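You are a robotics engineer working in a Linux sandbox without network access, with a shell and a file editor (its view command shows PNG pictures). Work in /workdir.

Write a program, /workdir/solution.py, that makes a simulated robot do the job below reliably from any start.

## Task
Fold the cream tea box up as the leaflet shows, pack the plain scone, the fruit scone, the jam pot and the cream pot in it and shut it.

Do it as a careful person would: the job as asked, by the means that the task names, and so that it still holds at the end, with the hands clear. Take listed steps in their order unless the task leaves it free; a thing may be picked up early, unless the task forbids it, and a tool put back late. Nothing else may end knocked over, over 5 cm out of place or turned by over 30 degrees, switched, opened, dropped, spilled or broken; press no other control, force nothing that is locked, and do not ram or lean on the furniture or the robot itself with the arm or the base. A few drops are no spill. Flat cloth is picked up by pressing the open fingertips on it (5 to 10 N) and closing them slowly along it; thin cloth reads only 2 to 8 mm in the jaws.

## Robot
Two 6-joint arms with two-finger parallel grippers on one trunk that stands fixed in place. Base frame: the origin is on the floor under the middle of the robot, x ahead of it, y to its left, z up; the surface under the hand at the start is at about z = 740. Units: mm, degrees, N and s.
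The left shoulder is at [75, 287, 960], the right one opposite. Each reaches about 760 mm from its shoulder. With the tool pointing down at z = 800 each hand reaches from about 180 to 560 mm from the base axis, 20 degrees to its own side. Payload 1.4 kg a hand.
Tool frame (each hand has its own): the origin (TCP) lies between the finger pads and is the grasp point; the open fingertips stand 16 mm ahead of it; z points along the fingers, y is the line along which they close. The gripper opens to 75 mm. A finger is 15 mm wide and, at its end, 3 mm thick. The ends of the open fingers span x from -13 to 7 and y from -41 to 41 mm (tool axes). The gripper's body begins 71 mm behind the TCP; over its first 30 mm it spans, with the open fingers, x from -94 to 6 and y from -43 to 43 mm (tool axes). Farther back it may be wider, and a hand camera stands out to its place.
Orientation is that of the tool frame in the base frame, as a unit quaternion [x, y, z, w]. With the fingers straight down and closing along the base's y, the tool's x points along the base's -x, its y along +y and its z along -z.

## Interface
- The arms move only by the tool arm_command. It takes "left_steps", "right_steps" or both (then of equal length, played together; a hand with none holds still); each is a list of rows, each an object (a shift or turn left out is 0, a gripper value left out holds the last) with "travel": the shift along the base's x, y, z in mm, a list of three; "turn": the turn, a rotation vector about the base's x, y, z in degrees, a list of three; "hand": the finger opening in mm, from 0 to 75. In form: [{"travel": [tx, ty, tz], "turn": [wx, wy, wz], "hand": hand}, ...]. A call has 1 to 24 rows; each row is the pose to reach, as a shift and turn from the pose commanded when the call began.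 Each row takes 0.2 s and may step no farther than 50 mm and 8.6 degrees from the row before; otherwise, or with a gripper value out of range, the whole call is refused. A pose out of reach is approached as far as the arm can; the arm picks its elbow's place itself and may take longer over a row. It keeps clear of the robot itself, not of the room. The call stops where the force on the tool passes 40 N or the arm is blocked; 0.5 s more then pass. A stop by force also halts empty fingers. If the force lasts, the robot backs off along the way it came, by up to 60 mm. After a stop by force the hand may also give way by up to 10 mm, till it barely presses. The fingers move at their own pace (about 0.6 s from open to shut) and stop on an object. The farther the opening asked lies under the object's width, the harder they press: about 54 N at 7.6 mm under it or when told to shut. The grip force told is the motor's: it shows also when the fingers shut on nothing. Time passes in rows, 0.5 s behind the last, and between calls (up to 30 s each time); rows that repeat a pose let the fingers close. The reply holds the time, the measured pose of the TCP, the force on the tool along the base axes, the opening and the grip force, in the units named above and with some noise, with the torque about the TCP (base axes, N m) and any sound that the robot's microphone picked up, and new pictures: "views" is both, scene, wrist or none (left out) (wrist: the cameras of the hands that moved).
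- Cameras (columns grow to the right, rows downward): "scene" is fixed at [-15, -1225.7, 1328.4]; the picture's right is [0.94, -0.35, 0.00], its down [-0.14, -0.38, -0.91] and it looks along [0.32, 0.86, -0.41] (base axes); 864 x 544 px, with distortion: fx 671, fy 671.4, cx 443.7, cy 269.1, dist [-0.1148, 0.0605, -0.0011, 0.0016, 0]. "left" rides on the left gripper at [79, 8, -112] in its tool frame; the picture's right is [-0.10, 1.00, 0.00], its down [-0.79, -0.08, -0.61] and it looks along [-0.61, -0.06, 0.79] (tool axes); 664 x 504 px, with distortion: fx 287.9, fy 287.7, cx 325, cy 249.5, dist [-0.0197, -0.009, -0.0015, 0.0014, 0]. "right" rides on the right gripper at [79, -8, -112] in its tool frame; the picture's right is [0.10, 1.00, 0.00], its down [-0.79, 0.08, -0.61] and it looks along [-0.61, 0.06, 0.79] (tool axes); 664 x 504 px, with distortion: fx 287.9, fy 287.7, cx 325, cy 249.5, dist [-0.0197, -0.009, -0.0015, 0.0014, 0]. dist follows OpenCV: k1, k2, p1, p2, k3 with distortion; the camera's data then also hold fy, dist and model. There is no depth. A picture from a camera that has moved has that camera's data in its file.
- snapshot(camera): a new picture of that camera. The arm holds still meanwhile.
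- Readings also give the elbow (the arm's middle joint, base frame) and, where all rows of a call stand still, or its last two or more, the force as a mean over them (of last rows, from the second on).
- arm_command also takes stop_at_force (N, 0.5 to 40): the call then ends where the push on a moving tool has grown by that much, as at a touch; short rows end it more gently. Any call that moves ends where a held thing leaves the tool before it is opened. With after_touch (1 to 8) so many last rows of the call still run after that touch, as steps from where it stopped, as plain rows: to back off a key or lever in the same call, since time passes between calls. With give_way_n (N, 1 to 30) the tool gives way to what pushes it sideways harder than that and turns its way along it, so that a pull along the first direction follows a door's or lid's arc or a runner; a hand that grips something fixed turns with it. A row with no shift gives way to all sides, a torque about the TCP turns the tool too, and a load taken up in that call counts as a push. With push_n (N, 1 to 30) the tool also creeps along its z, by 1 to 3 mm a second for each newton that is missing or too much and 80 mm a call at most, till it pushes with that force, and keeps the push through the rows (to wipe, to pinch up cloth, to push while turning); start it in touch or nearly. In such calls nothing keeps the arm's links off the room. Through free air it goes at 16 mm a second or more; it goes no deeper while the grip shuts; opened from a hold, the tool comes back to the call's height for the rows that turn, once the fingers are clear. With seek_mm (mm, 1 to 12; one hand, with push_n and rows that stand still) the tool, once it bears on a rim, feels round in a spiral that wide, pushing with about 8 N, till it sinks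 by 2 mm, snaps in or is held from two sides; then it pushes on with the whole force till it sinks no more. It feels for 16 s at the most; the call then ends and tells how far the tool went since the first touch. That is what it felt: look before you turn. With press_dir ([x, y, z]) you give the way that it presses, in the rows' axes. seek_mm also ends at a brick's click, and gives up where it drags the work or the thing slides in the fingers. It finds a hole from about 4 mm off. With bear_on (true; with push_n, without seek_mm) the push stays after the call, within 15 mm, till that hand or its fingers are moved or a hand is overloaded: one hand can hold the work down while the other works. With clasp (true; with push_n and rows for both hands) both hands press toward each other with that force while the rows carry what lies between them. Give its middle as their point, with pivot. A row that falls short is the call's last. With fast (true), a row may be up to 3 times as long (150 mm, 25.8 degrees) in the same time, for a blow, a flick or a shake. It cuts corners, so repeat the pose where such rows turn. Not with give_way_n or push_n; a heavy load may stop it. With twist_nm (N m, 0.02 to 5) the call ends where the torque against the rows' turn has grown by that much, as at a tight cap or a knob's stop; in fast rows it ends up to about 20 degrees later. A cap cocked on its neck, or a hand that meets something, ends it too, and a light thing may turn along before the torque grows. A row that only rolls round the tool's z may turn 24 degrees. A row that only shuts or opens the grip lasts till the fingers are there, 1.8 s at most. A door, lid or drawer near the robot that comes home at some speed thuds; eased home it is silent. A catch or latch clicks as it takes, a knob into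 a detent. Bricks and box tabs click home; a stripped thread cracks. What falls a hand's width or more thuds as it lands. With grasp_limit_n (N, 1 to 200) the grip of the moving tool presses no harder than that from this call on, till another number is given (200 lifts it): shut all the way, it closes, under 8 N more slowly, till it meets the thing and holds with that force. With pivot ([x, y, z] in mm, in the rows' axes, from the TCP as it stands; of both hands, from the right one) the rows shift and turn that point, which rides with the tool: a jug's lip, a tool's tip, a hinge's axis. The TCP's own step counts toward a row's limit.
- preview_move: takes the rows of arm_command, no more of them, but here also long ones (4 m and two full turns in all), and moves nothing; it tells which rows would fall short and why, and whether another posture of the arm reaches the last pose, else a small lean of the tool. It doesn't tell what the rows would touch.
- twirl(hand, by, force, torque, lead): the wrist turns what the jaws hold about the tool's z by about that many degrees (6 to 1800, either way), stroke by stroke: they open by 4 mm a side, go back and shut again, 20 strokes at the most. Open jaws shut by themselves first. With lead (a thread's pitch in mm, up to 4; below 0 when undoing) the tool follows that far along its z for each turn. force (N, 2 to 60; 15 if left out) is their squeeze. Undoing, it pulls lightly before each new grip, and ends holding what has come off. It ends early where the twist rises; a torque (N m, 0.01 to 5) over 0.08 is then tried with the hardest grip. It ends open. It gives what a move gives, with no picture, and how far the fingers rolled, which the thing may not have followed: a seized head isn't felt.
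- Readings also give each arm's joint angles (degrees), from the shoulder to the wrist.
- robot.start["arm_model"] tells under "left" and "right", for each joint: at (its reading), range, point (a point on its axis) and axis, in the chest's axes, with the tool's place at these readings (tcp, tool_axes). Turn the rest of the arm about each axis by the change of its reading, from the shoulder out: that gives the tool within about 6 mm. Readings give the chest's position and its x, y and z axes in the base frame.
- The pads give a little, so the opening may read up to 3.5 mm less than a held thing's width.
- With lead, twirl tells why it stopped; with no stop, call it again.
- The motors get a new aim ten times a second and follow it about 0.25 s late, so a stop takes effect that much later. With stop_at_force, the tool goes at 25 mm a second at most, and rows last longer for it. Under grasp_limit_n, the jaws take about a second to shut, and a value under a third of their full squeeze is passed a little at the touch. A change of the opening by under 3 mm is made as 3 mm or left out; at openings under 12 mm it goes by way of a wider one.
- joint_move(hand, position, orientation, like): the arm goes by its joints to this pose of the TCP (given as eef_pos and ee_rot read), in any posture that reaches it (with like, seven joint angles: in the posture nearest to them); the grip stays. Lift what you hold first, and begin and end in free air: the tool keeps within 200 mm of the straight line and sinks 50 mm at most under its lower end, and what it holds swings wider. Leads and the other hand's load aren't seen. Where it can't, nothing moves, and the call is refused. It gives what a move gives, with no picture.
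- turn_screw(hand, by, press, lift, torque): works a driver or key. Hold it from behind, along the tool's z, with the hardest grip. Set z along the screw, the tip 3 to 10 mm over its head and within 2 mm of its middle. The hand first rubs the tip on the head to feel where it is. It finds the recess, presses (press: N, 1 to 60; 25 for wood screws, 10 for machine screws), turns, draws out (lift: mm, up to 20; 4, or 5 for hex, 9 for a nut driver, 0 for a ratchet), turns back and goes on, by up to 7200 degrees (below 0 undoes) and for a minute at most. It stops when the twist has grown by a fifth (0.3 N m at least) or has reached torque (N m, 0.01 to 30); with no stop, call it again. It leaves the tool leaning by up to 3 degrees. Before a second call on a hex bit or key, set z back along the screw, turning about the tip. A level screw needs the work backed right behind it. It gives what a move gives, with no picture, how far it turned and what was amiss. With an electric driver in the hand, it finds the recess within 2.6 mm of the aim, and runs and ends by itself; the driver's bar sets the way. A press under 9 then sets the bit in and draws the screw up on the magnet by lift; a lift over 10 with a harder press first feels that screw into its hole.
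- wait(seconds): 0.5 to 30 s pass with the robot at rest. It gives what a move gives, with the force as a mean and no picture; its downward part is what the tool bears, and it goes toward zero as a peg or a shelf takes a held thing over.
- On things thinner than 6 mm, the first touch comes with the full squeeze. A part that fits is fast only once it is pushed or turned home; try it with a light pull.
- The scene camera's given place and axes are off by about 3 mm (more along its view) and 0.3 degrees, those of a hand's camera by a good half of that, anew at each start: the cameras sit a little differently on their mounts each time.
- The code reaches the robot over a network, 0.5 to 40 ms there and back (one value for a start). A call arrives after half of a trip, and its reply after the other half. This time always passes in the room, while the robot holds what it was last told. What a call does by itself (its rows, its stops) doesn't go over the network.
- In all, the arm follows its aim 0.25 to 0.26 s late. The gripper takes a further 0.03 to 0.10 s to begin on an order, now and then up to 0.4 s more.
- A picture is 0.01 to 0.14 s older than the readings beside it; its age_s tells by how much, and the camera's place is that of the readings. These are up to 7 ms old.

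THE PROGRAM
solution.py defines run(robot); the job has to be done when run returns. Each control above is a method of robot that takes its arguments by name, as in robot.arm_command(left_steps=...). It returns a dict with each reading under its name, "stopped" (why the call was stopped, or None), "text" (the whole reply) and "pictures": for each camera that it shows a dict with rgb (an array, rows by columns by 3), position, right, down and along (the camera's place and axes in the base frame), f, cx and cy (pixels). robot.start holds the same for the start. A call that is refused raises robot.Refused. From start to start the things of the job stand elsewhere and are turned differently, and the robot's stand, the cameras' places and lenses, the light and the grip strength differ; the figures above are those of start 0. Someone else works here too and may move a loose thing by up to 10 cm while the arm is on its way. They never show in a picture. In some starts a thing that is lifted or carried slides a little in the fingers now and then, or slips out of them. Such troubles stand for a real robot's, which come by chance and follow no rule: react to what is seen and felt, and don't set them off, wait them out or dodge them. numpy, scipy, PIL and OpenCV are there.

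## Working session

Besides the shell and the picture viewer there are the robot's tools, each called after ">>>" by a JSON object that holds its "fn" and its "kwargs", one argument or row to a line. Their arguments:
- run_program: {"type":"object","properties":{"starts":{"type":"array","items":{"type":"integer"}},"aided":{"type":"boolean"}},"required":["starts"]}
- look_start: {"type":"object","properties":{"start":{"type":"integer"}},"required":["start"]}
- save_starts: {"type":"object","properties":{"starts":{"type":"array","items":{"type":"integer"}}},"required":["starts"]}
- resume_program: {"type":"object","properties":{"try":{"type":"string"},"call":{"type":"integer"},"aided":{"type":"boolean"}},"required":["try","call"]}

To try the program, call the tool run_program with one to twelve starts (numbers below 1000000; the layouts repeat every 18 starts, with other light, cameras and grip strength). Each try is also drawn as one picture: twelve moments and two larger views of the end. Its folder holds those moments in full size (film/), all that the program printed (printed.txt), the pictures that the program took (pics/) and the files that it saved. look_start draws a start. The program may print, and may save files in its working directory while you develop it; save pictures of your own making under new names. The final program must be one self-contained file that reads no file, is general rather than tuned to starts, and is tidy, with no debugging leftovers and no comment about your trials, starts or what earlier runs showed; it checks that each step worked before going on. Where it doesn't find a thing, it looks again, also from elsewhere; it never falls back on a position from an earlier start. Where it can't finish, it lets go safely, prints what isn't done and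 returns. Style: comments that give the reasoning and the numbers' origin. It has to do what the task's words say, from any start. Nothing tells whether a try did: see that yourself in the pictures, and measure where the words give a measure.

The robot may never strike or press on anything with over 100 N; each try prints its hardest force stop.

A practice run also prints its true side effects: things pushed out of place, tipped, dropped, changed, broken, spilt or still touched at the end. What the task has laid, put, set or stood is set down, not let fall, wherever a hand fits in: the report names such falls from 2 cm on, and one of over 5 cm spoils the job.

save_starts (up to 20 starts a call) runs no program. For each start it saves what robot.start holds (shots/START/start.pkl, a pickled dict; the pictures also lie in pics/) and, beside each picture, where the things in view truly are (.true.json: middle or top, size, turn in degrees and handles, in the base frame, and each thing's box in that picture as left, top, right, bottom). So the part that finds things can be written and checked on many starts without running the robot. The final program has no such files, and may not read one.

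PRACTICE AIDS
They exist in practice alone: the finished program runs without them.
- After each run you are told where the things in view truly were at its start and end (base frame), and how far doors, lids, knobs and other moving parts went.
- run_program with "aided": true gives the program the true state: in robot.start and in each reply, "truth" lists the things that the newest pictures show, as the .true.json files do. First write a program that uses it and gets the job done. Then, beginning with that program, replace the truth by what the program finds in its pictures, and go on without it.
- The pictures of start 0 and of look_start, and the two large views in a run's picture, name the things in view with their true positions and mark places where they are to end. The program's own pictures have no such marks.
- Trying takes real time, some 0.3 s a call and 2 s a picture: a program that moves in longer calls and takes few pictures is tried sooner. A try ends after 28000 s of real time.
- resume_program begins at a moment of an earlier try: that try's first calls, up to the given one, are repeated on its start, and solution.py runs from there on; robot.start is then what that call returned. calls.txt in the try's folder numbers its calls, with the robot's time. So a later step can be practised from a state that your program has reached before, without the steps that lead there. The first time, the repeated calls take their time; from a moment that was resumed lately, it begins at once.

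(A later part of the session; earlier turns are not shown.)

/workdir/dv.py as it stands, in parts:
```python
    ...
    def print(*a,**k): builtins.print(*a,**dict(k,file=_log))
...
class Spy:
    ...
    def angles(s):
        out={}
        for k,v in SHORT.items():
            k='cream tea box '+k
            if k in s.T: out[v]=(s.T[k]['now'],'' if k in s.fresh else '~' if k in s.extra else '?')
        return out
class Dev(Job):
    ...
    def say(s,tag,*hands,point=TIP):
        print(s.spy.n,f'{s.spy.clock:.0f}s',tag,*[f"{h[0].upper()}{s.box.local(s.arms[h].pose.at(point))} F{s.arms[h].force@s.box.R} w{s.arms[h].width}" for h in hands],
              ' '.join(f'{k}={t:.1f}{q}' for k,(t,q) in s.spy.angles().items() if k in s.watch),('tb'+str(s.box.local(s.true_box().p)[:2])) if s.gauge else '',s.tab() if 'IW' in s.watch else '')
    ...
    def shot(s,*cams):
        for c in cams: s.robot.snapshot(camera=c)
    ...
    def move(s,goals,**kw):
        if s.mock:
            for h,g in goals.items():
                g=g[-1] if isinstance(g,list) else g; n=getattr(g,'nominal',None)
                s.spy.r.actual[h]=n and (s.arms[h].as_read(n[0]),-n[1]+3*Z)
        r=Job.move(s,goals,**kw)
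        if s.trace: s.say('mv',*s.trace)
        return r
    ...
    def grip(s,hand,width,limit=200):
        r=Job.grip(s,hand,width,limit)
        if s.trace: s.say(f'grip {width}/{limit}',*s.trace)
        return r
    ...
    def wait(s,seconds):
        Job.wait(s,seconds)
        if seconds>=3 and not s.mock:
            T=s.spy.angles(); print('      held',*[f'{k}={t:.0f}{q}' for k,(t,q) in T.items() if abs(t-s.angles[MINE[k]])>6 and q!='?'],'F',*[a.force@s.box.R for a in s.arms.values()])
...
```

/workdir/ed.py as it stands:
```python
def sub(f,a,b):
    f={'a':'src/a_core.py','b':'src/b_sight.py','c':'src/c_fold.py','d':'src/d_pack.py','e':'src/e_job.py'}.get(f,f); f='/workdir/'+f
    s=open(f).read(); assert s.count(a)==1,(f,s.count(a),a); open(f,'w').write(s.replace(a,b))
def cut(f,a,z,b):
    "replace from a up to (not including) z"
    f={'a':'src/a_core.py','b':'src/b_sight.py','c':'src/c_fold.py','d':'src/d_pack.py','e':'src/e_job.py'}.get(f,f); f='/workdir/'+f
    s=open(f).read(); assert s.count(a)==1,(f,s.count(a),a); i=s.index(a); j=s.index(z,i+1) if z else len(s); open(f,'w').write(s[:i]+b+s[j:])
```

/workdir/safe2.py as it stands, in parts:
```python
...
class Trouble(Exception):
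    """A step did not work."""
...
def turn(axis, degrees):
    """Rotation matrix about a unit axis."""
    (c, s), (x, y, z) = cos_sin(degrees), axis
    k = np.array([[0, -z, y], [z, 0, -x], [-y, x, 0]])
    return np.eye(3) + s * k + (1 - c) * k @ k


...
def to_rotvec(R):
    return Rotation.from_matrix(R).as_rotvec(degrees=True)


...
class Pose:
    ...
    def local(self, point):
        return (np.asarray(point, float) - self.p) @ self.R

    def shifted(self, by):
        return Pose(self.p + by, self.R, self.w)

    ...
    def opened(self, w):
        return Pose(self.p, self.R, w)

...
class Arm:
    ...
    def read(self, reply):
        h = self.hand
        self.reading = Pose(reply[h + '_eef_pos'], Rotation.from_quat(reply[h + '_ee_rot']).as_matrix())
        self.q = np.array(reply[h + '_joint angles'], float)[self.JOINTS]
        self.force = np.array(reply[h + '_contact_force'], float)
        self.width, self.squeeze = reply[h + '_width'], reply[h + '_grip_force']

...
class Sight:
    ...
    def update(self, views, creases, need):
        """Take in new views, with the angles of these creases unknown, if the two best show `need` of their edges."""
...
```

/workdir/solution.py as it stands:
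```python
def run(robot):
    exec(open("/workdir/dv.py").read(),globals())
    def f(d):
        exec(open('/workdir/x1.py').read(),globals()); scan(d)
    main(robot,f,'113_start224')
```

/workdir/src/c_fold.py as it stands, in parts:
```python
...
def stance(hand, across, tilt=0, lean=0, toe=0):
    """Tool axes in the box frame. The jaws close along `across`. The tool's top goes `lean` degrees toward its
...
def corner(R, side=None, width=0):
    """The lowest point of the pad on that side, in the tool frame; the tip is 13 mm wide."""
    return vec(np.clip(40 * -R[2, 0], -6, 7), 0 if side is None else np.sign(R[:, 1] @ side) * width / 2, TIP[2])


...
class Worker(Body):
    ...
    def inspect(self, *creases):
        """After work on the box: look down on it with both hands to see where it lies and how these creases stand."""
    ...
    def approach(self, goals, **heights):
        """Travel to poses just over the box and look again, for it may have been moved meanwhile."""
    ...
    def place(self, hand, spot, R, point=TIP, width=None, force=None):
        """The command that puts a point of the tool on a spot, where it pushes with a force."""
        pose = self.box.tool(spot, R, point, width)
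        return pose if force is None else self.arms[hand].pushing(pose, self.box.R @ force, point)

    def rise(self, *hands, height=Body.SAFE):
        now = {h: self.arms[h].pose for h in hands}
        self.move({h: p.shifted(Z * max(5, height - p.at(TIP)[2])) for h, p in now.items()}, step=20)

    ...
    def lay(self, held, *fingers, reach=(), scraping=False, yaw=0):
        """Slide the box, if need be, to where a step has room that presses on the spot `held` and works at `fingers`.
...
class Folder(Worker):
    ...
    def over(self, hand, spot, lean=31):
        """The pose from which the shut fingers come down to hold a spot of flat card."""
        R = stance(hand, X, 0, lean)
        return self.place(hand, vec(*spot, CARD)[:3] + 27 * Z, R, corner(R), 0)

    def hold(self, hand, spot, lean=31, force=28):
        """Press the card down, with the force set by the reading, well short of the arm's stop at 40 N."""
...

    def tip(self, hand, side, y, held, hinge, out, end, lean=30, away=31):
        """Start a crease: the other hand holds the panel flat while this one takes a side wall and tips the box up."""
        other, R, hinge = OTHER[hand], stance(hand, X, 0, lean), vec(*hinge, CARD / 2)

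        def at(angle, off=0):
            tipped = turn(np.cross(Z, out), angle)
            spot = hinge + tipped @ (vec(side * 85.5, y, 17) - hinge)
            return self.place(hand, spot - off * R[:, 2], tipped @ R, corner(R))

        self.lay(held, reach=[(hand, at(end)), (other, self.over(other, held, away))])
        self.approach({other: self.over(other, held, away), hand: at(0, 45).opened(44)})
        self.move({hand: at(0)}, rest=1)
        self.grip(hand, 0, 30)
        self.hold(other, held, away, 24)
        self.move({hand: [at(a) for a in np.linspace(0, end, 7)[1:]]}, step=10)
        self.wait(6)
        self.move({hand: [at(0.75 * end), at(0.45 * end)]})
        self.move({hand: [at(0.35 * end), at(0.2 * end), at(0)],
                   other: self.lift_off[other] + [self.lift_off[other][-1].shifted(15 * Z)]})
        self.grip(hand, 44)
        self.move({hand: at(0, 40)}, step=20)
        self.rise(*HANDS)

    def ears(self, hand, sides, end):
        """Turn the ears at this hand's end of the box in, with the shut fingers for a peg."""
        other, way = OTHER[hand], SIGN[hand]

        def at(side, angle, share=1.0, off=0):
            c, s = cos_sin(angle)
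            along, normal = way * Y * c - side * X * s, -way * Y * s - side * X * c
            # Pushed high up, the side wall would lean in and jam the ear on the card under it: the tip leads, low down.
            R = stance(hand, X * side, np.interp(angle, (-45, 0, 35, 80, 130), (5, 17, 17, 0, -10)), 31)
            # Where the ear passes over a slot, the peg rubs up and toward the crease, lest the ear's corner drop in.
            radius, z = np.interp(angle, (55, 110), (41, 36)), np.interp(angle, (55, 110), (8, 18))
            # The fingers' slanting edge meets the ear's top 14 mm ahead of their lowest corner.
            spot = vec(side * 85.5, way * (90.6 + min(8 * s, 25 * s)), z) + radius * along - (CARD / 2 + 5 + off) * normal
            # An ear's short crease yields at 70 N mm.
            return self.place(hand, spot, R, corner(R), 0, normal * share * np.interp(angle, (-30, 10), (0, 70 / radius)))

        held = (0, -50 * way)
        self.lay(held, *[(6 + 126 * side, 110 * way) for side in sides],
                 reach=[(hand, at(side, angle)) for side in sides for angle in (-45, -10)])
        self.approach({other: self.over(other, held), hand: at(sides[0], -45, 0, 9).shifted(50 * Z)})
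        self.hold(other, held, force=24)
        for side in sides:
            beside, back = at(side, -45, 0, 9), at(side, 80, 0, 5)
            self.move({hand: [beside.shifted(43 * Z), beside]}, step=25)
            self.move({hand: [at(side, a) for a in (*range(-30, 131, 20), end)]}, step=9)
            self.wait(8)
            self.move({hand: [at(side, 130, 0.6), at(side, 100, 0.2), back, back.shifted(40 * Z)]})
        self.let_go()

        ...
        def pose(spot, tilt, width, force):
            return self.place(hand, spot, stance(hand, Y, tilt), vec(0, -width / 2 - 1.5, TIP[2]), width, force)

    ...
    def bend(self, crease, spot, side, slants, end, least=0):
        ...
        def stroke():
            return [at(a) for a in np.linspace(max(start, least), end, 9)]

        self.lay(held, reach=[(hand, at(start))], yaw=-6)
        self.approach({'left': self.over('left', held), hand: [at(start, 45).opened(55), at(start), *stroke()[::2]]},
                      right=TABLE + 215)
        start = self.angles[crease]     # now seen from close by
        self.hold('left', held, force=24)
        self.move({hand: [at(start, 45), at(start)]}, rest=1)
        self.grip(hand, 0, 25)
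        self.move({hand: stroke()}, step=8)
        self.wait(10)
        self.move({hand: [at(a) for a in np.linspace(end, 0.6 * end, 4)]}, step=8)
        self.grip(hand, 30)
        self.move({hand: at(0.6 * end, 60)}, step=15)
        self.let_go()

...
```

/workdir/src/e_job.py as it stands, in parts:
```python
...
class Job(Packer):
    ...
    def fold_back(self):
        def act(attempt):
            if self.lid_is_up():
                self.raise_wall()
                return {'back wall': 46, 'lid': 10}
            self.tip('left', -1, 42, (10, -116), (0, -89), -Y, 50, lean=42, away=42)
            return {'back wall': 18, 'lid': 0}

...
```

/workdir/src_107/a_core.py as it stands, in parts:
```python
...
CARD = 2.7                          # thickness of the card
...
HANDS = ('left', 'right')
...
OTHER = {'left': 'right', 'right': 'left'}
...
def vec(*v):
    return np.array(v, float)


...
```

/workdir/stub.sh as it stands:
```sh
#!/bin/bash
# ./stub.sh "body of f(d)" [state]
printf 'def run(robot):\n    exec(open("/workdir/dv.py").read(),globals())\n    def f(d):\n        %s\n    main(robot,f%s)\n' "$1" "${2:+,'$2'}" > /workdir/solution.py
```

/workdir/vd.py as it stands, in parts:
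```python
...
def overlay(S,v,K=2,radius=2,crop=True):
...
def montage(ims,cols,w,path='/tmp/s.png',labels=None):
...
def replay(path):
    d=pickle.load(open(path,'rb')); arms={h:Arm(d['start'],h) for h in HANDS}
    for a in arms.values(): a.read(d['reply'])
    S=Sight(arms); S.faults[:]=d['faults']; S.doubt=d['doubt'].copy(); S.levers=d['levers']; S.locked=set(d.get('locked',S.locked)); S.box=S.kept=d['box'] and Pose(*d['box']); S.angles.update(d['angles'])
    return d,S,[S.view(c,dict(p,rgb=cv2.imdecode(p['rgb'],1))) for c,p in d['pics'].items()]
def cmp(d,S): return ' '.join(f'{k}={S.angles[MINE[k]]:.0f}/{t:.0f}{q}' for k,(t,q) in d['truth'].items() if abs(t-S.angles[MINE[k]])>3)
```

```bash
cd /workdir && cat > x2.py <<'E'
def trial(d,held=(10,-190),away=33,y=42,lean=42,end=50,z=17,step=True):
    d.watch=('BW','LID','RS'); hand,other,side,out='left','right',-1,-Y
    R,hinge=stance(hand,X,0,lean),vec(0,-89,CARD/2)
    def at(angle,off=0):
        tipped=turn(np.cross(Z,out),angle); spot=hinge+tipped@(vec(side*85.5,y,z)-hinge)
        return d.place(hand,spot-off*R[:,2],tipped@R,corner(R))
    d.approach({other:d.over(other,held,away),hand:at(0,45).opened(44)})
    d.move({hand:at(0)},rest=1); d.say('in','left',point=corner(R))
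    d.grip(hand,0,30); d.say('grip','left',point=corner(R)); print(d.arms[hand].squeeze)
    d.hold(other,held,away,24)
    for a in np.linspace(0,end,7)[1:]:
        d.move({hand:at(a)},step=10); d.shot('scene'); A=d.arms[hand]
        b=d.spy.T['cream tea box']
        print(round(a),'cmd',d.box.local(at(a).at(corner(R))),'rot err',to_rotvec(A.pose.R@at(a).R.T),'sq',A.squeeze,'tilt',b.get('tilt'),d.box.local(d.gauge.at(b['centre'])))
        d.say('  ','left','right',point=corner(R))
    d.wait(6); d.shot('scene'); d.say('held','left',point=corner(R))
    d.move({hand:[at(0.75*end),at(0.45*end)]})
    d.move({hand:[at(0.35*end),at(0.2*end),at(0)],other:d.lift_off[other]+[d.lift_off[other][-1].shifted(15*Z)]})
    d.say('down','left','right',point=corner(R))
    d.grip(hand,44); d.move({hand:at(0,40)},step=20); d.rise(*HANDS)
    d.angles.update({'back wall':18,'lid':0}); d.inspect('back wall','lid')
E
./stub.sh "exec(open('/workdir/x2.py').read(),globals()); trial(d)" 113_start225
```

```text
(no output)
```

>>> {"fn": "resume_program", "kwargs": {
  "try": "113_start225",
  "call": 238,
  "aided": true
}}

```text
start 225: the program ran to its end; ended at 440 s after 25 calls; force stops 1, the hardest at 54 N; side effects: tea carton right side is still touched; picture: runs/115_start225/film.png
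truly, at the start (base frame, mm): cream tea box middle [409.0, 116.0, 741.0], turned 175.0 degrees; plain scone middle [465.0, 470.0, 760.0], turned 155.0 degrees; cream tea box inside top [409.0, 114.0, 743.0], turned 175.0 degrees; fruit scone middle [546.0, 432.0, 760.0], turned -165.0 degrees; jam pot middle [369.0, -310.0, 760.0], turned -121.0 degrees; cream pot middle [446.0, -356.0, 759.0], turned -121.0 degrees; cream tea box right lid wing middle [294.0, -94.0, 741.0], turned to 0.0 degrees (shut 90.0, open 0.0); cream tea box right back ear middle [294.0, 15.0, 741.0], turned to 0.0 degrees (shut 90.0, open 0.0); cream tea box lid middle [390.0, -100.0, 741.0], turned to 0.0 degrees (shut 90.0, open 0.0); cream tea box back wall middle [399.0, 5.0, 741.0], turned to -0.0 degrees (shut 90.0, open 0.0); cream tea box right side middle [304.0, 125.0, 741.0], turned to 0.0 degrees (shut 90.0, open 0.0); cream tea box lid flap middle [381.0, -201.0, 741.0], turned to 0.0 degrees (shut 90.0, open 0.0); cream tea box left lid wing middle [485.0, -111.0, 741.0], turned to 0.0 degrees (shut 90.0, open 0.0); cream tea box left back ear middle [504.0, -3.0, 741.0], turned to 0.0 degrees (shut 90.0, open 0.0); cream tea box right front ear middle [314.0, 237.0, 741.0], turned to -0.0 degrees (shut 90.0, open 0.0); cream tea box left side middle [514.0, 106.0, 741.0], turned to 0.0 degrees (shut 90.0, open 0.0)
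truly, at the end (base frame, mm): cream tea box middle [383.0, 110.0, 741.0], turned 178.0 degrees; plain scone middle [465.0, 470.0, 760.0], turned 155.0 degrees; cream tea box inside top [383.0, 108.0, 743.0], turned 178.0 degrees; fruit scone middle [546.0, 432.0, 760.0], turned -165.0 degrees; jam pot middle [369.0, -310.0, 760.0], turned -121.0 degrees; cream pot middle [446.0, -356.0, 759.0], turned -121.0 degrees; cream tea box lid middle [376.0, -106.0, 742.0], turned to -1.1 degrees (shut 90.0, open 0.0); cream tea box right side middle [300.0, 112.0, 763.0], turned to 91.8 degrees (shut 90.0, open 0.0); cream tea box back wall middle [380.0, -1.0, 742.0], turned to 1.1 degrees (shut 90.0, open 0.0); cream tea box wall top middle [386.0, 196.0, 785.0], turned to 88.5 degrees (shut 90.0, open 0.0); cream tea box left lid wing middle [472.0, -112.0, 743.0], turned to 1.2 degrees (shut 90.0, open 0.0); cream tea box inner wall middle [385.0, 192.0, 764.0], turned to 90.5 degrees (shut 90.0, open 0.0); cream tea box front wall middle [386.0, 199.0, 763.0], turned to 89.3 degrees (shut 90.0, open 0.0); cream tea box right lid wing middle [280.0, -106.0, 743.0], turned to 1.2 degrees (shut 90.0, open 0.0); cream tea box left back ear middle [440.0, 24.0, 763.0], turned to 94.6 degrees (shut 90.0, open 0.0); cream tea box right back ear middle [321.0, 25.0, 762.0], turned to 87.0 degrees (shut 90.0, open 0.0)
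truly, parts that move: cream tea box right lid wing turns from 90 (shut) to 0 (open) degrees: 0 at the start, 0 to 3.3 on the way, 1.2 at the end; cream tea box right back ear turns from 90 (shut) to 0 (open) degrees: 0 at the start, -27.9 to 147.6 on the way, 87 at the end; cream tea box lid turns from 90 (shut) to 0 (open) degrees: 0 at the start, -1.6 to 3 on the way, -1.1 at the end; cream tea box back wall turns from 90 (shut) to 0 (open) degrees: -0 at the start, -0.1 to 16 on the way, 1.1 at the end; cream tea box right side turns from 90 (shut) to 0 (open) degrees: 0 at the start, -0.1 to 146.4 on the way, 91.8 at the end; cream tea box lid flap turns from 90 (shut) to 0 (open) degrees: 0 at the start, 0 to 0.2 on the way, 0.1 at the end; cream tea box left lid wing turns from 90 (shut) to 0 (open) degrees: 0 at the start, 0 to 1.5 on the way, 1.2 at the end; cream tea box left back ear turns from 90 (shut) to 0 (open) degrees: 0 at the start, -38.1 to 160 on the way, 94.6 at the end
FAILED Trouble('stopped in row 9 (left hand): the force on the tool passed its limit at 54 N (the readings are from after the stop); the commanded pose is now the measured one')
```

```bash
cd /workdir; cut -c1-220 runs/115_start225/log.txt
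```

```text
resumed inspect 408.3 408.3
242 413s    approach  [88 72] box[386.3 103.5] -3.6 err[-3.1 -2.1] -0.0 RS=90/89 LS=90/90? RFE=90/90 LFE=90/90? RBE=87/87? LBE=96/95 FW=89/89 WT=88/88 IW=91/90 LW=3/1
243 415s in L[-85.1  41.6  16.4] F[-0.6  0.5  1.8] w43.9 RS=89.2 BW=1.4 LID=-1.6 tb[3.1 2.1] 
244 418s grip L[-84.7  41.8  16. ] F[-0.1  1.9  0.2] w2.4 RS=89.5 BW=1.4 LID=-1.6 tb[2.1 2. ] 
30.2
8 cmd [-85.5  38.3  35.8] rot err [-0.  -0.2  0.2] sq 30.2 tilt 8 [ 2.1  1.  15. ]
248 422s    L[-85.   38.2  35.5] F[ 1.5  0.6 -2.3] w2.4 R[   4.1 -194.    -2.1] F[-0.5 -1.7 24.3] w0.0 RS=89.7 BW=7.9 LID=0.6 tb[2.1 1. ] 
17 cmd [-85.5  32.   53.9] rot err [-0.5  0.2  0.1] sq 30.6 tilt 16 [ 2.2 -2.  29. ]
250 423s    L[-85.2  32.7  54.5] F[-0.5  2.5 -0.1] w2.4 R[   4.1 -194.    -2.1] F[ 0.4 -2.7 24.1] w0.0 RS=89.8 BW=13.3 LID=3.0 tb[ 2.2 -2. ] 
25 cmd [-85.5  23.1  70.9] rot err [ 0.1 -0.1  0.1] sq 5.1 tilt 1 [2.1 2.  3. ]
252 424s    L[-85.9  24.1  71.1] F[-0.2  0.4 -0.1] w0.0 R[   4.1 -194.    -2.1] F[ 0.  -3.4 25.1] w0.0 RS=89.6 BW=1.1 LID=0.1 tb[2.1 2. ] 
   ! 253 arm_command ['stopped in row 1 (left hand): the held thing left the tool; the commanded pose is now the measured one']
33 cmd [-85.5  11.8  86.4] rot err [-0.  -0.3 -0. ] sq 44.4 tilt 1 [2. 4. 3.]
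255 426s    L[-84.7  11.7  86.4] F[-2.8  2.5 -0.5] w0.0 R[   7.1 -191.6   -1.1] F[ 0.  -0.6 18.8] w0.0 RS=89.6 BW=1.1 LID=0.1 tb[2. 4.] 
42 cmd [-85.5  -1.5 100.1] rot err [-0.2 -0.1 -0. ] sq 44.8 tilt 1 [2. 4. 3.]
257 428s    L[-84.8  -1.5 100. ] F[-2.8  3.6 -1.2] w0.0 R[   7.  -191.6   -1.1] F[-0.7  0.5 19.2] w0.0 RS=89.6 BW=1.1 LID=0.1 tb[2. 4.] 
50 cmd [-85.5 -16.8 111.8] rot err [-0.4 -0.1 -0. ] sq 44.7 tilt 1 [2. 4. 3.]
259 429s    L[-85.  -18.5 111.3] F[-1.6  2.7  0.1] w0.0 R[   7.  -191.6   -1.1] F[-0.1  0.8 19.2] w0.0 RS=89.6 BW=1.1 LID=0.1 tb[2. 4.] 
      held F [-1.1  1.3  0.9] [ 1.3  1.3 19.6]
261 435s held L[-84.8 -18.8 111.3] F[-1.1  1.3  0.9] w0.0 RS=89.6 BW=1.1 LID=0.1 tb[2. 4.] 
   ! 263 arm_command ['stops so far: 1, the hardest at 54 N', 'stopped in row 9 (left hand): the force on the tool passed its limit at 54 N (the readings are from after the stop); the commanded pose is now the measured o
Traceback (most recent call last):
  File "<string>", line 10, in main
  File "solution.py", line 4, in f
    exec(open('/workdir/x2.py').read(),globals()); trial(d)
                                                   ~~~~~^^^
  File "<string>", line 18, in trial
  File "<string>", line 128, in move
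  File "/workdir/src/a_core.py", line 251, in move
    raise Trouble(stopped or f'the {short[0]} hand could not get there')
<run_path>.Trouble: stopped in row 9 (left hand): the force on the tool passed its limit at 54 N (the readings are from after the stop); the commanded pose is now the measured one
```

```bash
cd /workdir
python3 - <<'E'
exec(open('ed.py').read())
cut('c','    def tip(self','    def ears(self','''    def lead(self, hand, goals, **options):
        """Move a hand that pinches the card, and see that it still does: shut on nothing, the jaws read 0."""
        if self.arms[hand].width > 1:
            self.move(goals, carrying=True, **options)
        if self.arms[hand].width < 1:
            raise Trouble('the card is not in the hand')

    def tip(self, hand, side, y, held, hinge, out, end, lean=30):
        """Start a crease: the other hand keeps the panel flat while this one takes a side wall and tips the box up."""
        other, R, hinge = OTHER[hand], stance(hand, X, 0, lean), vec(*hinge, CARD / 2)

        def at(angle, off=0):
            tipped = turn(np.cross(Z, out), angle)
            spot = hinge + tipped @ (vec(side * 85.5, y, 17) - hinge)
            return self.place(hand, spot - off * R[:, 2], tipped @ R, corner(R))

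        self.lay(held, reach=[(hand, at(end)), (other, self.over(other, held))])
        self.approach({other: self.over(other, held), hand: at(0, 45).opened(44)})
        self.move({hand: at(0)}, rest=1)
        self.grip(hand, 0, 30)
        self.hold(other, held, force=24)
        # However far the arm gets, a box that is still in the jaws has to be set down again.
        with contextlib.suppress(Trouble):
            self.lead(hand, {hand: [at(a) for a in np.linspace(0, end, 7)[1:]]}, step=10)
        self.wait(6)
        self.lead(hand, {hand: [at(0.75 * end), at(0.45 * end)]})
        self.lead(hand, {hand: [at(0.35 * end), at(0.2 * end), at(0)],
                         other: self.lift_off[other] + [self.lift_off[other][-1].shifted(15 * Z)]})
        self.grip(hand, 44)
        self.move({hand: at(0, 40)}, step=20)
        self.rise(*HANDS)

''')
sub('e',"self.tip('left', -1, 42, (10, -116), (0, -89), -Y, 50, lean=42, away=42)","""# Pressing on the lid keeps the wall flat as well, and leaves the hands more room. Turning about a line
            # 3 mm inside the crease keeps the crease on the table.
            self.tip('left', -1, 42, (10, -190), (0, -86), -Y, 50, lean=42)""")
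sub('c',"""        self.move({hand: stroke()}, step=8)
        self.wait(10)
        self.move({hand: [at(a) for a in np.linspace(end, 0.6 * end, 4)]}, step=8)""","""        self.lead(hand, {hand: stroke()}, step=8)
        self.wait(10)
        self.lead(hand, {hand: [at(a) for a in np.linspace(end, 0.6 * end, 4)]}, step=8)""")
E
./stub.sh "d.watch=('BW','LID'); whole(d,'fold_back','fold_back')" 113_start225
```

```text
(no output)
```

>>> {"fn": "resume_program", "kwargs": {
  "try": "113_start225",
  "call": 238,
  "aided": true
}}

```text
start 225: the program ran to its end; ended at 610 s after 109 calls; force stops 0; side effects: none; picture: runs/116_start225/film.png
truly, at the start (base frame, mm): cream tea box middle [409.0, 116.0, 741.0], turned 175.0 degrees; plain scone middle [465.0, 470.0, 760.0], turned 155.0 degrees; cream tea box inside top [409.0, 114.0, 743.0], turned 175.0 degrees; fruit scone middle [546.0, 432.0, 760.0], turned -165.0 degrees; jam pot middle [369.0, -310.0, 760.0], turned -121.0 degrees; cream pot middle [446.0, -356.0, 759.0], turned -121.0 degrees; cream tea box right lid wing middle [294.0, -94.0, 741.0], turned to 0.0 degrees (shut 90.0, open 0.0); cream tea box right back ear middle [294.0, 15.0, 741.0], turned to 0.0 degrees (shut 90.0, open 0.0); cream tea box lid middle [390.0, -100.0, 741.0], turned to 0.0 degrees (shut 90.0, open 0.0); cream tea box back wall middle [399.0, 5.0, 741.0], turned to -0.0 degrees (shut 90.0, open 0.0); cream tea box right side middle [304.0, 125.0, 741.0], turned to 0.0 degrees (shut 90.0, open 0.0); cream tea box lid flap middle [381.0, -201.0, 741.0], turned to 0.0 degrees (shut 90.0, open 0.0); cream tea box left lid wing middle [485.0, -111.0, 741.0], turned to 0.0 degrees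 (shut 90.0, open 0.0); cream tea box left back ear middle [504.0, -3.0, 741.0], turned to 0.0 degrees (shut 90.0, open 0.0); cream tea box right front ear middle [314.0, 237.0, 741.0], turned to -0.0 degrees (shut 90.0, open 0.0); cream tea box left side middle [514.0, 106.0, 741.0], turned to 0.0 degrees (shut 90.0, open 0.0)
truly, at the end (base frame, mm): cream tea box middle [380.0, 107.0, 741.0], turned -179.0 degrees; plain scone middle [465.0, 470.0, 760.0], turned 155.0 degrees; cream tea box inside top [380.0, 106.0, 743.0], turned -179.0 degrees; fruit scone middle [546.0, 432.0, 760.0], turned -165.0 degrees; jam pot middle [369.0, -310.0, 760.0], turned -121.0 degrees; cream pot middle [446.0, -356.0, 759.0], turned -121.0 degrees; cream tea box lid middle [384.0, -106.0, 767.0], turned to -2.2 degrees (shut 90.0, open 0.0); cream tea box wall top middle [379.0, 194.0, 785.0], turned to 88.4 degrees (shut 90.0, open 0.0); cream tea box right lid wing middle [288.0, -111.0, 767.0], turned to 1.1 degrees (shut 90.0, open 0.0); cream tea box right side middle [297.0, 106.0, 763.0], turned to 90.2 degrees (shut 90.0, open 0.0); cream tea box lid flap middle [386.0, -205.0, 785.0], turned to 0.7 degrees (shut 90.0, open 0.0); cream tea box inner wall middle [379.0, 190.0, 764.0], turned to 90.6 degrees (shut 90.0, open 0.0); cream tea box front wall middle [379.0, 197.0, 763.0], turned to 89.3 degrees (shut 90.0, open 0.0); cream tea box right back ear middle [323.0, 19.0, 763.0], turned to 86.8 degrees (shut 90.0, open 0.0); cream tea box left side middle [465.0, 109.0, 763.0], turned to 89.5 degrees (shut 90.0, open 0.0); cream tea box left lid wing middle [481.0, -107.0, 767.0], turned to 1.1 degrees (shut 90.0, open 0.0)
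truly, parts that move: cream tea box right lid wing turns from 90 (shut) to 0 (open) degrees: 0 at the start, 0 to 1.2 on the way, 1.1 at the end; cream tea box right back ear turns from 90 (shut) to 0 (open) degrees: 0 at the start, 0 to 87.4 on the way, 86.8 at the end; cream tea box lid turns from 90 (shut) to 0 (open) degrees: 0 at the start, -2.3 to 0.6 on the way, -2.2 at the end; cream tea box back wall turns from 90 (shut) to 0 (open) degrees: -0 at the start, -0.1 to 49.3 on the way, 12.8 at the end; cream tea box right side turns from 90 (shut) to 0 (open) degrees: 0 at the start, 0 to 90.5 on the way, 90.2 at the end; cream tea box lid flap turns from 90 (shut) to 0 (open) degrees: 0 at the start, 0 to 0.7 on the way, 0.7 at the end; cream tea box left lid wing turns from 90 (shut) to 0 (open) degrees: 0 at the start, 0 to 1.2 on the way, 1.1 at the end; cream tea box left back ear turns from 90 (shut) to 0 (open) degrees: 0 at the start, 0 to 95.1 on the way, 94.3 at the end
FAILED Trouble('could not raise the back wall')
```

```bash
cd /workdir; cut -c1-220 runs/116_start225/log.txt; cat ev.py; cat vd.py
```

```text
resumed inspect 408.3 408.3
238 408s TIP left -1 42 50
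242 413s    approach  [87 74] box[386.4 103.4] -3.6 err[-3.  -2.3] -0.1 RS=90/89 LS=90/90? RFE=90/90 LFE=90/90? RBE=87/87? LBE=96/95 FW=89/89 WT=88/88 IW=91/90 LW=3/1
      held BW=49 F [-1.2  3.4  5.1] [ 0.4 -0.9 23. ]
257 443s    inspect  [87 85] box[384.4 103.5] -3.9 err[-2.  -2.1] 0.3 BW=15/14~ LID=-3/-2
257 443s TIP left -1 42 50
261 451s    approach  [81 78] box[384.2 103.6] -3.8 err[-2.1 -2.1] 0.3
      held BW=48 F [-1.1  2.9  4.5] [ 0.6 -2.1 25.9]
276 481s    inspect  [85 83] box[382.9 104.7] -3.7 err[-1.5 -2. ] 0.1
276 481s TIP left -1 42 50
280 489s    approach  [84 76] box[382.7 105. ] -3.6 err[-1.7 -1.7] -0.0
      held BW=48 F [-2.2  2.6  3. ] [ 0.5  0.3 24.2]
295 519s    inspect  [85 82] box[380.6 105.5] -3.7 err[-1.8 -2.2] 0.4
295 519s TIP left -1 42 50
299 527s    approach  [82 81] box[380.3 105.8] -3.7 err[-2.1 -1.9] 0.4
      held BW=48 F [0.2 2.1 3.7] [-1.1 -3.9 24. ]
314 556s    inspect  [83 81] box[377.7 108. ] -3.7 err[-1.8 -1.8] 0.5
314 556s TIP left -1 42 50
314 556s HAUL [386.  98.] 44
318 564s    approach  [80 84] box[377.2 108.3] -3.5 err[-2.3 -1.5] 0.6
328 577s    inspect  [88 85] box[383.9 100.4] -0.1 err[-2.6 -1.1] 0.7
332 580s    approach  [71 78] box[383.8 100. ] -0.0 err[-2.6 -1.5] 0.7
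      held BW=48 F [-1.7  2.7  3. ] [ 1.1 -2.5 21.5]
347 610s    inspect  [85 83] box[381.5 100.1] 0.0 err[-2.  -1.5] 0.2
Traceback (most recent call last):
  File "<string>", line 10, in main
  File "solution.py", line 4, in f
    d.watch=('BW','LID'); whole(d,'fold_back','fold_back')
                          ~~~~~^^^^^^^^^^^^^^^^^^^^^^^^^^^
  File "<string>", line 174, in whole
  File "/workdir/src/e_job.py", line 123, in fold_back
    self.work('raise the back wall', lambda: self.angles['back wall'] > 34, act, 'back wall', 'lid', tries=5)
    ~~~~~~~~~^^^^^^^^^^^^^^^^^^^^^^^^^^^^^^^^^^^^^^^^^^^^^^^^^^^^^^^^^^^^^^^^^^^^^^^^^^^^^^^^^^^^^^^^^^^^^^^^
  File "/workdir/src/e_job.py", line 22, in work
    raise Trouble(f'could not {what}')
<run_path>.Trouble: could not raise the back wall
# python3 ev.py 'glob' [crease-substring] : replay looks with unknown creases, list mismatches
import os; os.environ['OMP_NUM_THREADS']=os.environ['OPENBLAS_NUM_THREADS']='1'
exec(open('/workdir/vd.py').read()); cv2.setNumThreads(1)
from multiprocessing import Pool
KEY={v:k for k,v in MINE.items()}
def one(f):
    d=pickle.load(open(f,'rb'))
    if d['caller']=='survey' or d['box'] is None or d['caller'] not in ('inspect','approach','carry','look'): return
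    if len(sys.argv)>2 and not (sys.argv[2]=='all' or any(w in c for c in d['creases'] for w in sys.argv[2].split(',')) or d['caller']==sys.argv[2]): return
    if len(sys.argv)<3 and not d['creases'] or len(d['pics'])<2: return
    d,S,V=replay(f); ok=S.update(V,d['creases'],d.get('need',.65 if d['caller']=='inspect' else .35))
    c=d['T']['cream tea box']['centre']; e=np.linalg.norm((Pose(*d['gauge']).at(c)-S.box.p)[:2])
    if ok and e>7: print(f[14:],d['caller'],'POSE',round(e))
    return f,ok,d['caller'],[(KEY[c],S.angles[c],*d['truth'].get(KEY[c],(0,'?'))) for c in d['creases']]
if __name__=='__main__':
    t0=time.time(); R=[r for r in Pool(2).map(one,sorted(f for g in sys.argv[1].split() for f in glob.glob(f'/workdir/runs/{g}/look_*.pkl')),4) if r]
    E={}
    for f,ok,c,A in R:
        bad=[f'{k}={a:.0f}/{t:.0f}{q}' for k,a,t,q in A if abs(a-t)>(7 if q!='?' else 15)]
        if bad or not ok: print(f[14:].replace('_start','/').replace('/look_','/')[:-4],'' if ok else 'FAIL '+c,*bad,end=' | ')
        for k,a,t,q in A:
            if q!='?' and ok: E.setdefault(k+('lo' if t<30 else ''),[]).append(a-t)
    print(); print(len(R),f'{time.time()-t0:.0f}s',*[f'{k}:{np.median(e):.1f}±{np.percentile(np.abs(e-np.median(e)),85):.1f}({len(e)})' for k,e in sorted(E.items())])
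# offline helpers for the vision code
import sys,pickle,json,time,glob,os
for f in ('a_core','b_sight','c_fold','d_pack','e_job'): exec(compile(open(f'/workdir/src/{f}.py').read(),f'/workdir/src/{f}.py','exec'))
from PIL import Image
np.set_printoptions(suppress=True,linewidth=220,precision=2)
def start(n): return pickle.load(open(f'/workdir/shots/{n}/start.pkl','rb'))
def things(n): return {t['name']:t for c in('scene','left','right') for t in json.load(open(f'/workdir/shots/{n}/pics/000_{c}.true.json'))['things']}
def overlay(S,v,K=2,radius=2,crop=True):
    im=cv2.resize(np.clip(v.rgb,0,255).astype(np.uint8),None,fx=K,fy=K,interpolation=cv2.INTER_CUBIC)
    m=cv2.resize(np.isnan(v.white).astype(np.uint8),None,fx=K,fy=K,interpolation=cv2.INTER_NEAREST)>0; im[m]=im[m]*0.7+(0,0,50)
    _,_,uv,out,_=S.card.edges(S.card.frames(S.box,S.angles),v)
    if not len(uv): return im
    off,cl=v.steps(uv,out,radius)
    for q,o,c in zip(uv,off,cl): cv2.circle(im,tuple(((q+.5)*K*16-8).astype(int)),20,(0,0,255) if c!=c else (0,200,0) if c>.3 and abs(o)<1.2 else (255,0,0),-1,cv2.LINE_AA,4)
    if crop:
        a=np.maximum(uv.min(0)-25,0).astype(int)*K; b=(uv.max(0)+25).astype(int)*K; im=im[a[1]:b[1],a[0]:b[0]]
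    return im
def montage(ims,cols,w,path='/tmp/s.png',labels=None):
    ims=[cv2.resize(i,None,fx=min(w/i.shape[1],w*.76/i.shape[0]),fy=min(w/i.shape[1],w*.76/i.shape[0]),interpolation=cv2.INTER_AREA) for i in ims]
    rows=[]
    for r in range(0,len(ims),cols):
        h=max(i.shape[0] for i in ims[r:r+cols]); row=np.zeros((h,w*cols,3),np.uint8)
        for k,i in enumerate(ims[r:r+cols]):
            row[:i.shape[0],k*w:k*w+i.shape[1]]=i
            if labels: cv2.putText(row,str(labels[r+k]),(k*w+3,14),0,.5,(0,255,255),1)
        rows.append(row)
    Image.fromarray(np.vstack(rows)).save(path)
SHORT={'right side':'RS','left side':'LS','right front ear':'RFE','left front ear':'LFE','right back ear':'RBE','left back ear':'LBE','front wall':'FW','wall top':'WT','inner wall':'IW','back wall':'BW','lid':'LID','lid flap':'FL','right lid wing':'RW','left lid wing':'LW'}
MINE={v:k.replace('right','near').replace('left','far').replace('lid ','') for k,v in SHORT.items()}
def replay(path):
    d=pickle.load(open(path,'rb')); arms={h:Arm(d['start'],h) for h in HANDS}
    for a in arms.values(): a.read(d['reply'])
    S=Sight(arms); S.faults[:]=d['faults']; S.doubt=d['doubt'].copy(); S.levers=d['levers']; S.locked=set(d.get('locked',S.locked)); S.box=S.kept=d['box'] and Pose(*d['box']); S.angles.update(d['angles'])
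    return d,S,[S.view(c,dict(p,rgb=cv2.imdecode(p['rgb'],1))) for c,p in d['pics'].items()]
def cmp(d,S): return ' '.join(f'{k}={S.angles[MINE[k]]:.0f}/{t:.0f}{q}' for k,(t,q) in d['truth'].items() if abs(t-S.angles[MINE[k]])>3)
```

```bash
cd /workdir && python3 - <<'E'
exec(open('ed.py').read())
sub('c',"""        self.lead(hand, {hand: [at(0.35 * end), at(0.2 * end), at(0)],
                         other: self.lift_off[other] + [self.lift_off[other][-1].shifted(15 * Z)]})
""","""        # The holding finger rises with the panel as that springs up, or it would flatten the crease again.
        on, rise = self.lift_off[other][0], max(27, (vec(*held, 0) - hinge) @ out)
        self.lead(hand, {hand: [at(0.35 * end), at(0.2 * end), at(0)],
                         other: [on.shifted(share * rise * Z) for share in (0, 0.45, 1)]})
""")
sub('e',"(10, -190), (0, -86), -Y, 50, lean=42)","(10, -180), (0, -86), -Y, 52, lean=42)")
E
./stub.sh "d.watch=('BW','LID'); whole(d,'fold_back','fold_back')" 113_start225
```

```text
(no output)
```

>>> {"fn": "resume_program", "kwargs": {
  "try": "113_start225",
  "call": 238,
  "aided": true
}}

```text
start 225: the program ran to its end; ended at 488 s after 36 calls; force stops 0; side effects: none; picture: runs/117_start225/film.png
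truly, at the start (base frame, mm): cream tea box middle [409.0, 116.0, 741.0], turned 175.0 degrees; plain scone middle [465.0, 470.0, 760.0], turned 155.0 degrees; cream tea box inside top [409.0, 114.0, 743.0], turned 175.0 degrees; fruit scone middle [546.0, 432.0, 760.0], turned -165.0 degrees; jam pot middle [369.0, -310.0, 760.0], turned -121.0 degrees; cream pot middle [446.0, -356.0, 759.0], turned -121.0 degrees; cream tea box right lid wing middle [294.0, -94.0, 741.0], turned to 0.0 degrees (shut 90.0, open 0.0); cream tea box right back ear middle [294.0, 15.0, 741.0], turned to 0.0 degrees (shut 90.0, open 0.0); cream tea box lid middle [390.0, -100.0, 741.0], turned to 0.0 degrees (shut 90.0, open 0.0); cream tea box back wall middle [399.0, 5.0, 741.0], turned to -0.0 degrees (shut 90.0, open 0.0); cream tea box right side middle [304.0, 125.0, 741.0], turned to 0.0 degrees (shut 90.0, open 0.0); cream tea box lid flap middle [381.0, -201.0, 741.0], turned to 0.0 degrees (shut 90.0, open 0.0); cream tea box left lid wing middle [485.0, -111.0, 741.0], turned to 0.0 degrees (shut 90.0, open 0.0); cream tea box left back ear middle [504.0, -3.0, 741.0], turned to 0.0 degrees (shut 90.0, open 0.0); cream tea box right front ear middle [314.0, 237.0, 741.0], turned to -0.0 degrees (shut 90.0, open 0.0); cream tea box left side middle [514.0, 106.0, 741.0], turned to 0.0 degrees (shut 90.0, open 0.0)
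truly, at the end (base frame, mm): cream tea box middle [384.0, 110.0, 741.0], turned 177.0 degrees; plain scone middle [465.0, 470.0, 760.0], turned 155.0 degrees; cream tea box inside top [384.0, 109.0, 743.0], turned 177.0 degrees; fruit scone middle [546.0, 432.0, 760.0], turned -165.0 degrees; jam pot middle [369.0, -310.0, 760.0], turned -121.0 degrees; cream pot middle [446.0, -356.0, 759.0], turned -121.0 degrees; cream tea box lid flap middle [372.0, -134.0, 908.0], turned to 1.0 degrees (shut 90.0, open 0.0); cream tea box right lid wing middle [280.0, -64.0, 835.0], turned to 1.2 degrees (shut 90.0, open 0.0); cream tea box lid middle [376.0, -67.0, 833.0], turned to 5.6 degrees (shut 90.0, open 0.0); cream tea box right side middle [300.0, 114.0, 763.0], turned to 89.8 degrees (shut 90.0, open 0.0); cream tea box wall top middle [388.0, 196.0, 785.0], turned to 88.5 degrees (shut 90.0, open 0.0); cream tea box left lid wing middle [472.0, -73.0, 835.0], turned to 1.1 degrees (shut 90.0, open 0.0); cream tea box right back ear middle [320.0, 26.0, 763.0], turned to 87.4 degrees (shut 90.0, open 0.0); cream tea box inner wall middle [388.0, 192.0, 764.0], turned to 90.6 degrees (shut 90.0, open 0.0); cream tea box front wall middle [388.0, 199.0, 763.0], turned to 89.3 degrees (shut 90.0, open 0.0); cream tea box back wall middle [379.0, 5.0, 756.0], turned to 42.4 degrees (shut 90.0, open 0.0)
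truly, parts that move: cream tea box right lid wing turns from 90 (shut) to 0 (open) degrees: 0 at the start, 0 to 1.2 on the way, 1.2 at the end; cream tea box right back ear turns from 90 (shut) to 0 (open) degrees: 0 at the start, 0 to 87.4 on the way, 87.4 at the end; cream tea box lid turns from 90 (shut) to 0 (open) degrees: 0 at the start, -1.6 to 17.6 on the way, 5.6 at the end; cream tea box back wall turns from 90 (shut) to 0 (open) degrees: -0 at the start, -0.2 to 90.6 on the way, 42.4 at the end; cream tea box right side turns from 90 (shut) to 0 (open) degrees: 0 at the start, 0 to 89.8 on the way, 89.8 at the end; cream tea box lid flap turns from 90 (shut) to 0 (open) degrees: 0 at the start, 0 to 1 on the way, 1 at the end; cream tea box left lid wing turns from 90 (shut) to 0 (open) degrees: 0 at the start, 0 to 1.2 on the way, 1.1 at the end; cream tea box left back ear turns from 90 (shut) to 0 (open) degrees: 0 at the start, 0 to 95.1 on the way, 94.3 at the end
done
```

```bash
cd /workdir; cut -c1-220 runs/117_start225/log.txt; cat > /tmp/o.py <<'E'
exec(open('/workdir/vd.py').read())
ims=[];lab=[]
for n in (358,398):
    d,S,V=replay(f'/workdir/runs/113_start227/look_{n:04d}.pkl'); ok=S.update(V,d['creases'],.65); print(n,ok,cmp(d,S),[S.box.local(v.camera.p) for v in V])
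    ims+=[overlay(S,v) for v in V]; lab+=[f'{n} L',f'{n} R']
montage(ims,2,700,labels=lab)
E
python3 /tmp/o.py
```

```text
resumed inspect 408.3 408.3
238 408s TIP left -1 42 52
242 413s    approach  [87 74] box[386.3 103.4] -3.6 err[-3.1 -2.2] -0.0 RS=90/89 LS=90/90? RFE=90/90 LFE=90/90? RBE=86/87? LBE=96/95 FW=89/89 WT=88/88 IW=91/90 LW=3/1
      held BW=52 F [-0.5  2.   5.7] [-0.1 -2.6 25. ]
257 444s    inspect  [89 85] box[385.5 102.9] -3.9 err[-1.9 -1.7] 0.2 BW=17/19~ LW=5/1
257 444s RAISE_WALL
261 451s    approach  [75 73] box[385.3 103.4] -3.7 err[-2.2 -1.3] 0.5 LID=1/14~
      held BW=91 LID=18 F [-0.5  1.1 20.4] [-0.1 -1.   0.8]
273 483s    inspect  [90 89] box[385.  103.2] -3.8 err[-2.4 -1.5] 0.3 BW=43/44~ LID=5/6
END box[385.  103.2] -3.8 err[-2.4 -1.5] 0.3 RS=90/90 LS=90/90? RFE=90/90 LFE=90/90? RBE=88/87 LBE=95/94? FW=89/89 WT=88/88 IW=91/91 BW=43/44~ LID=5/6 LW=4/1
358 True LW=82/90 [array([-190.19,   29.94,  318.17]), array([-163.24, -226.47,  318.03])]
398 True LW=79/91 [array([-190.16,   29.31,  318.57]), array([-163.2 , -227.58,  319.09])]
```

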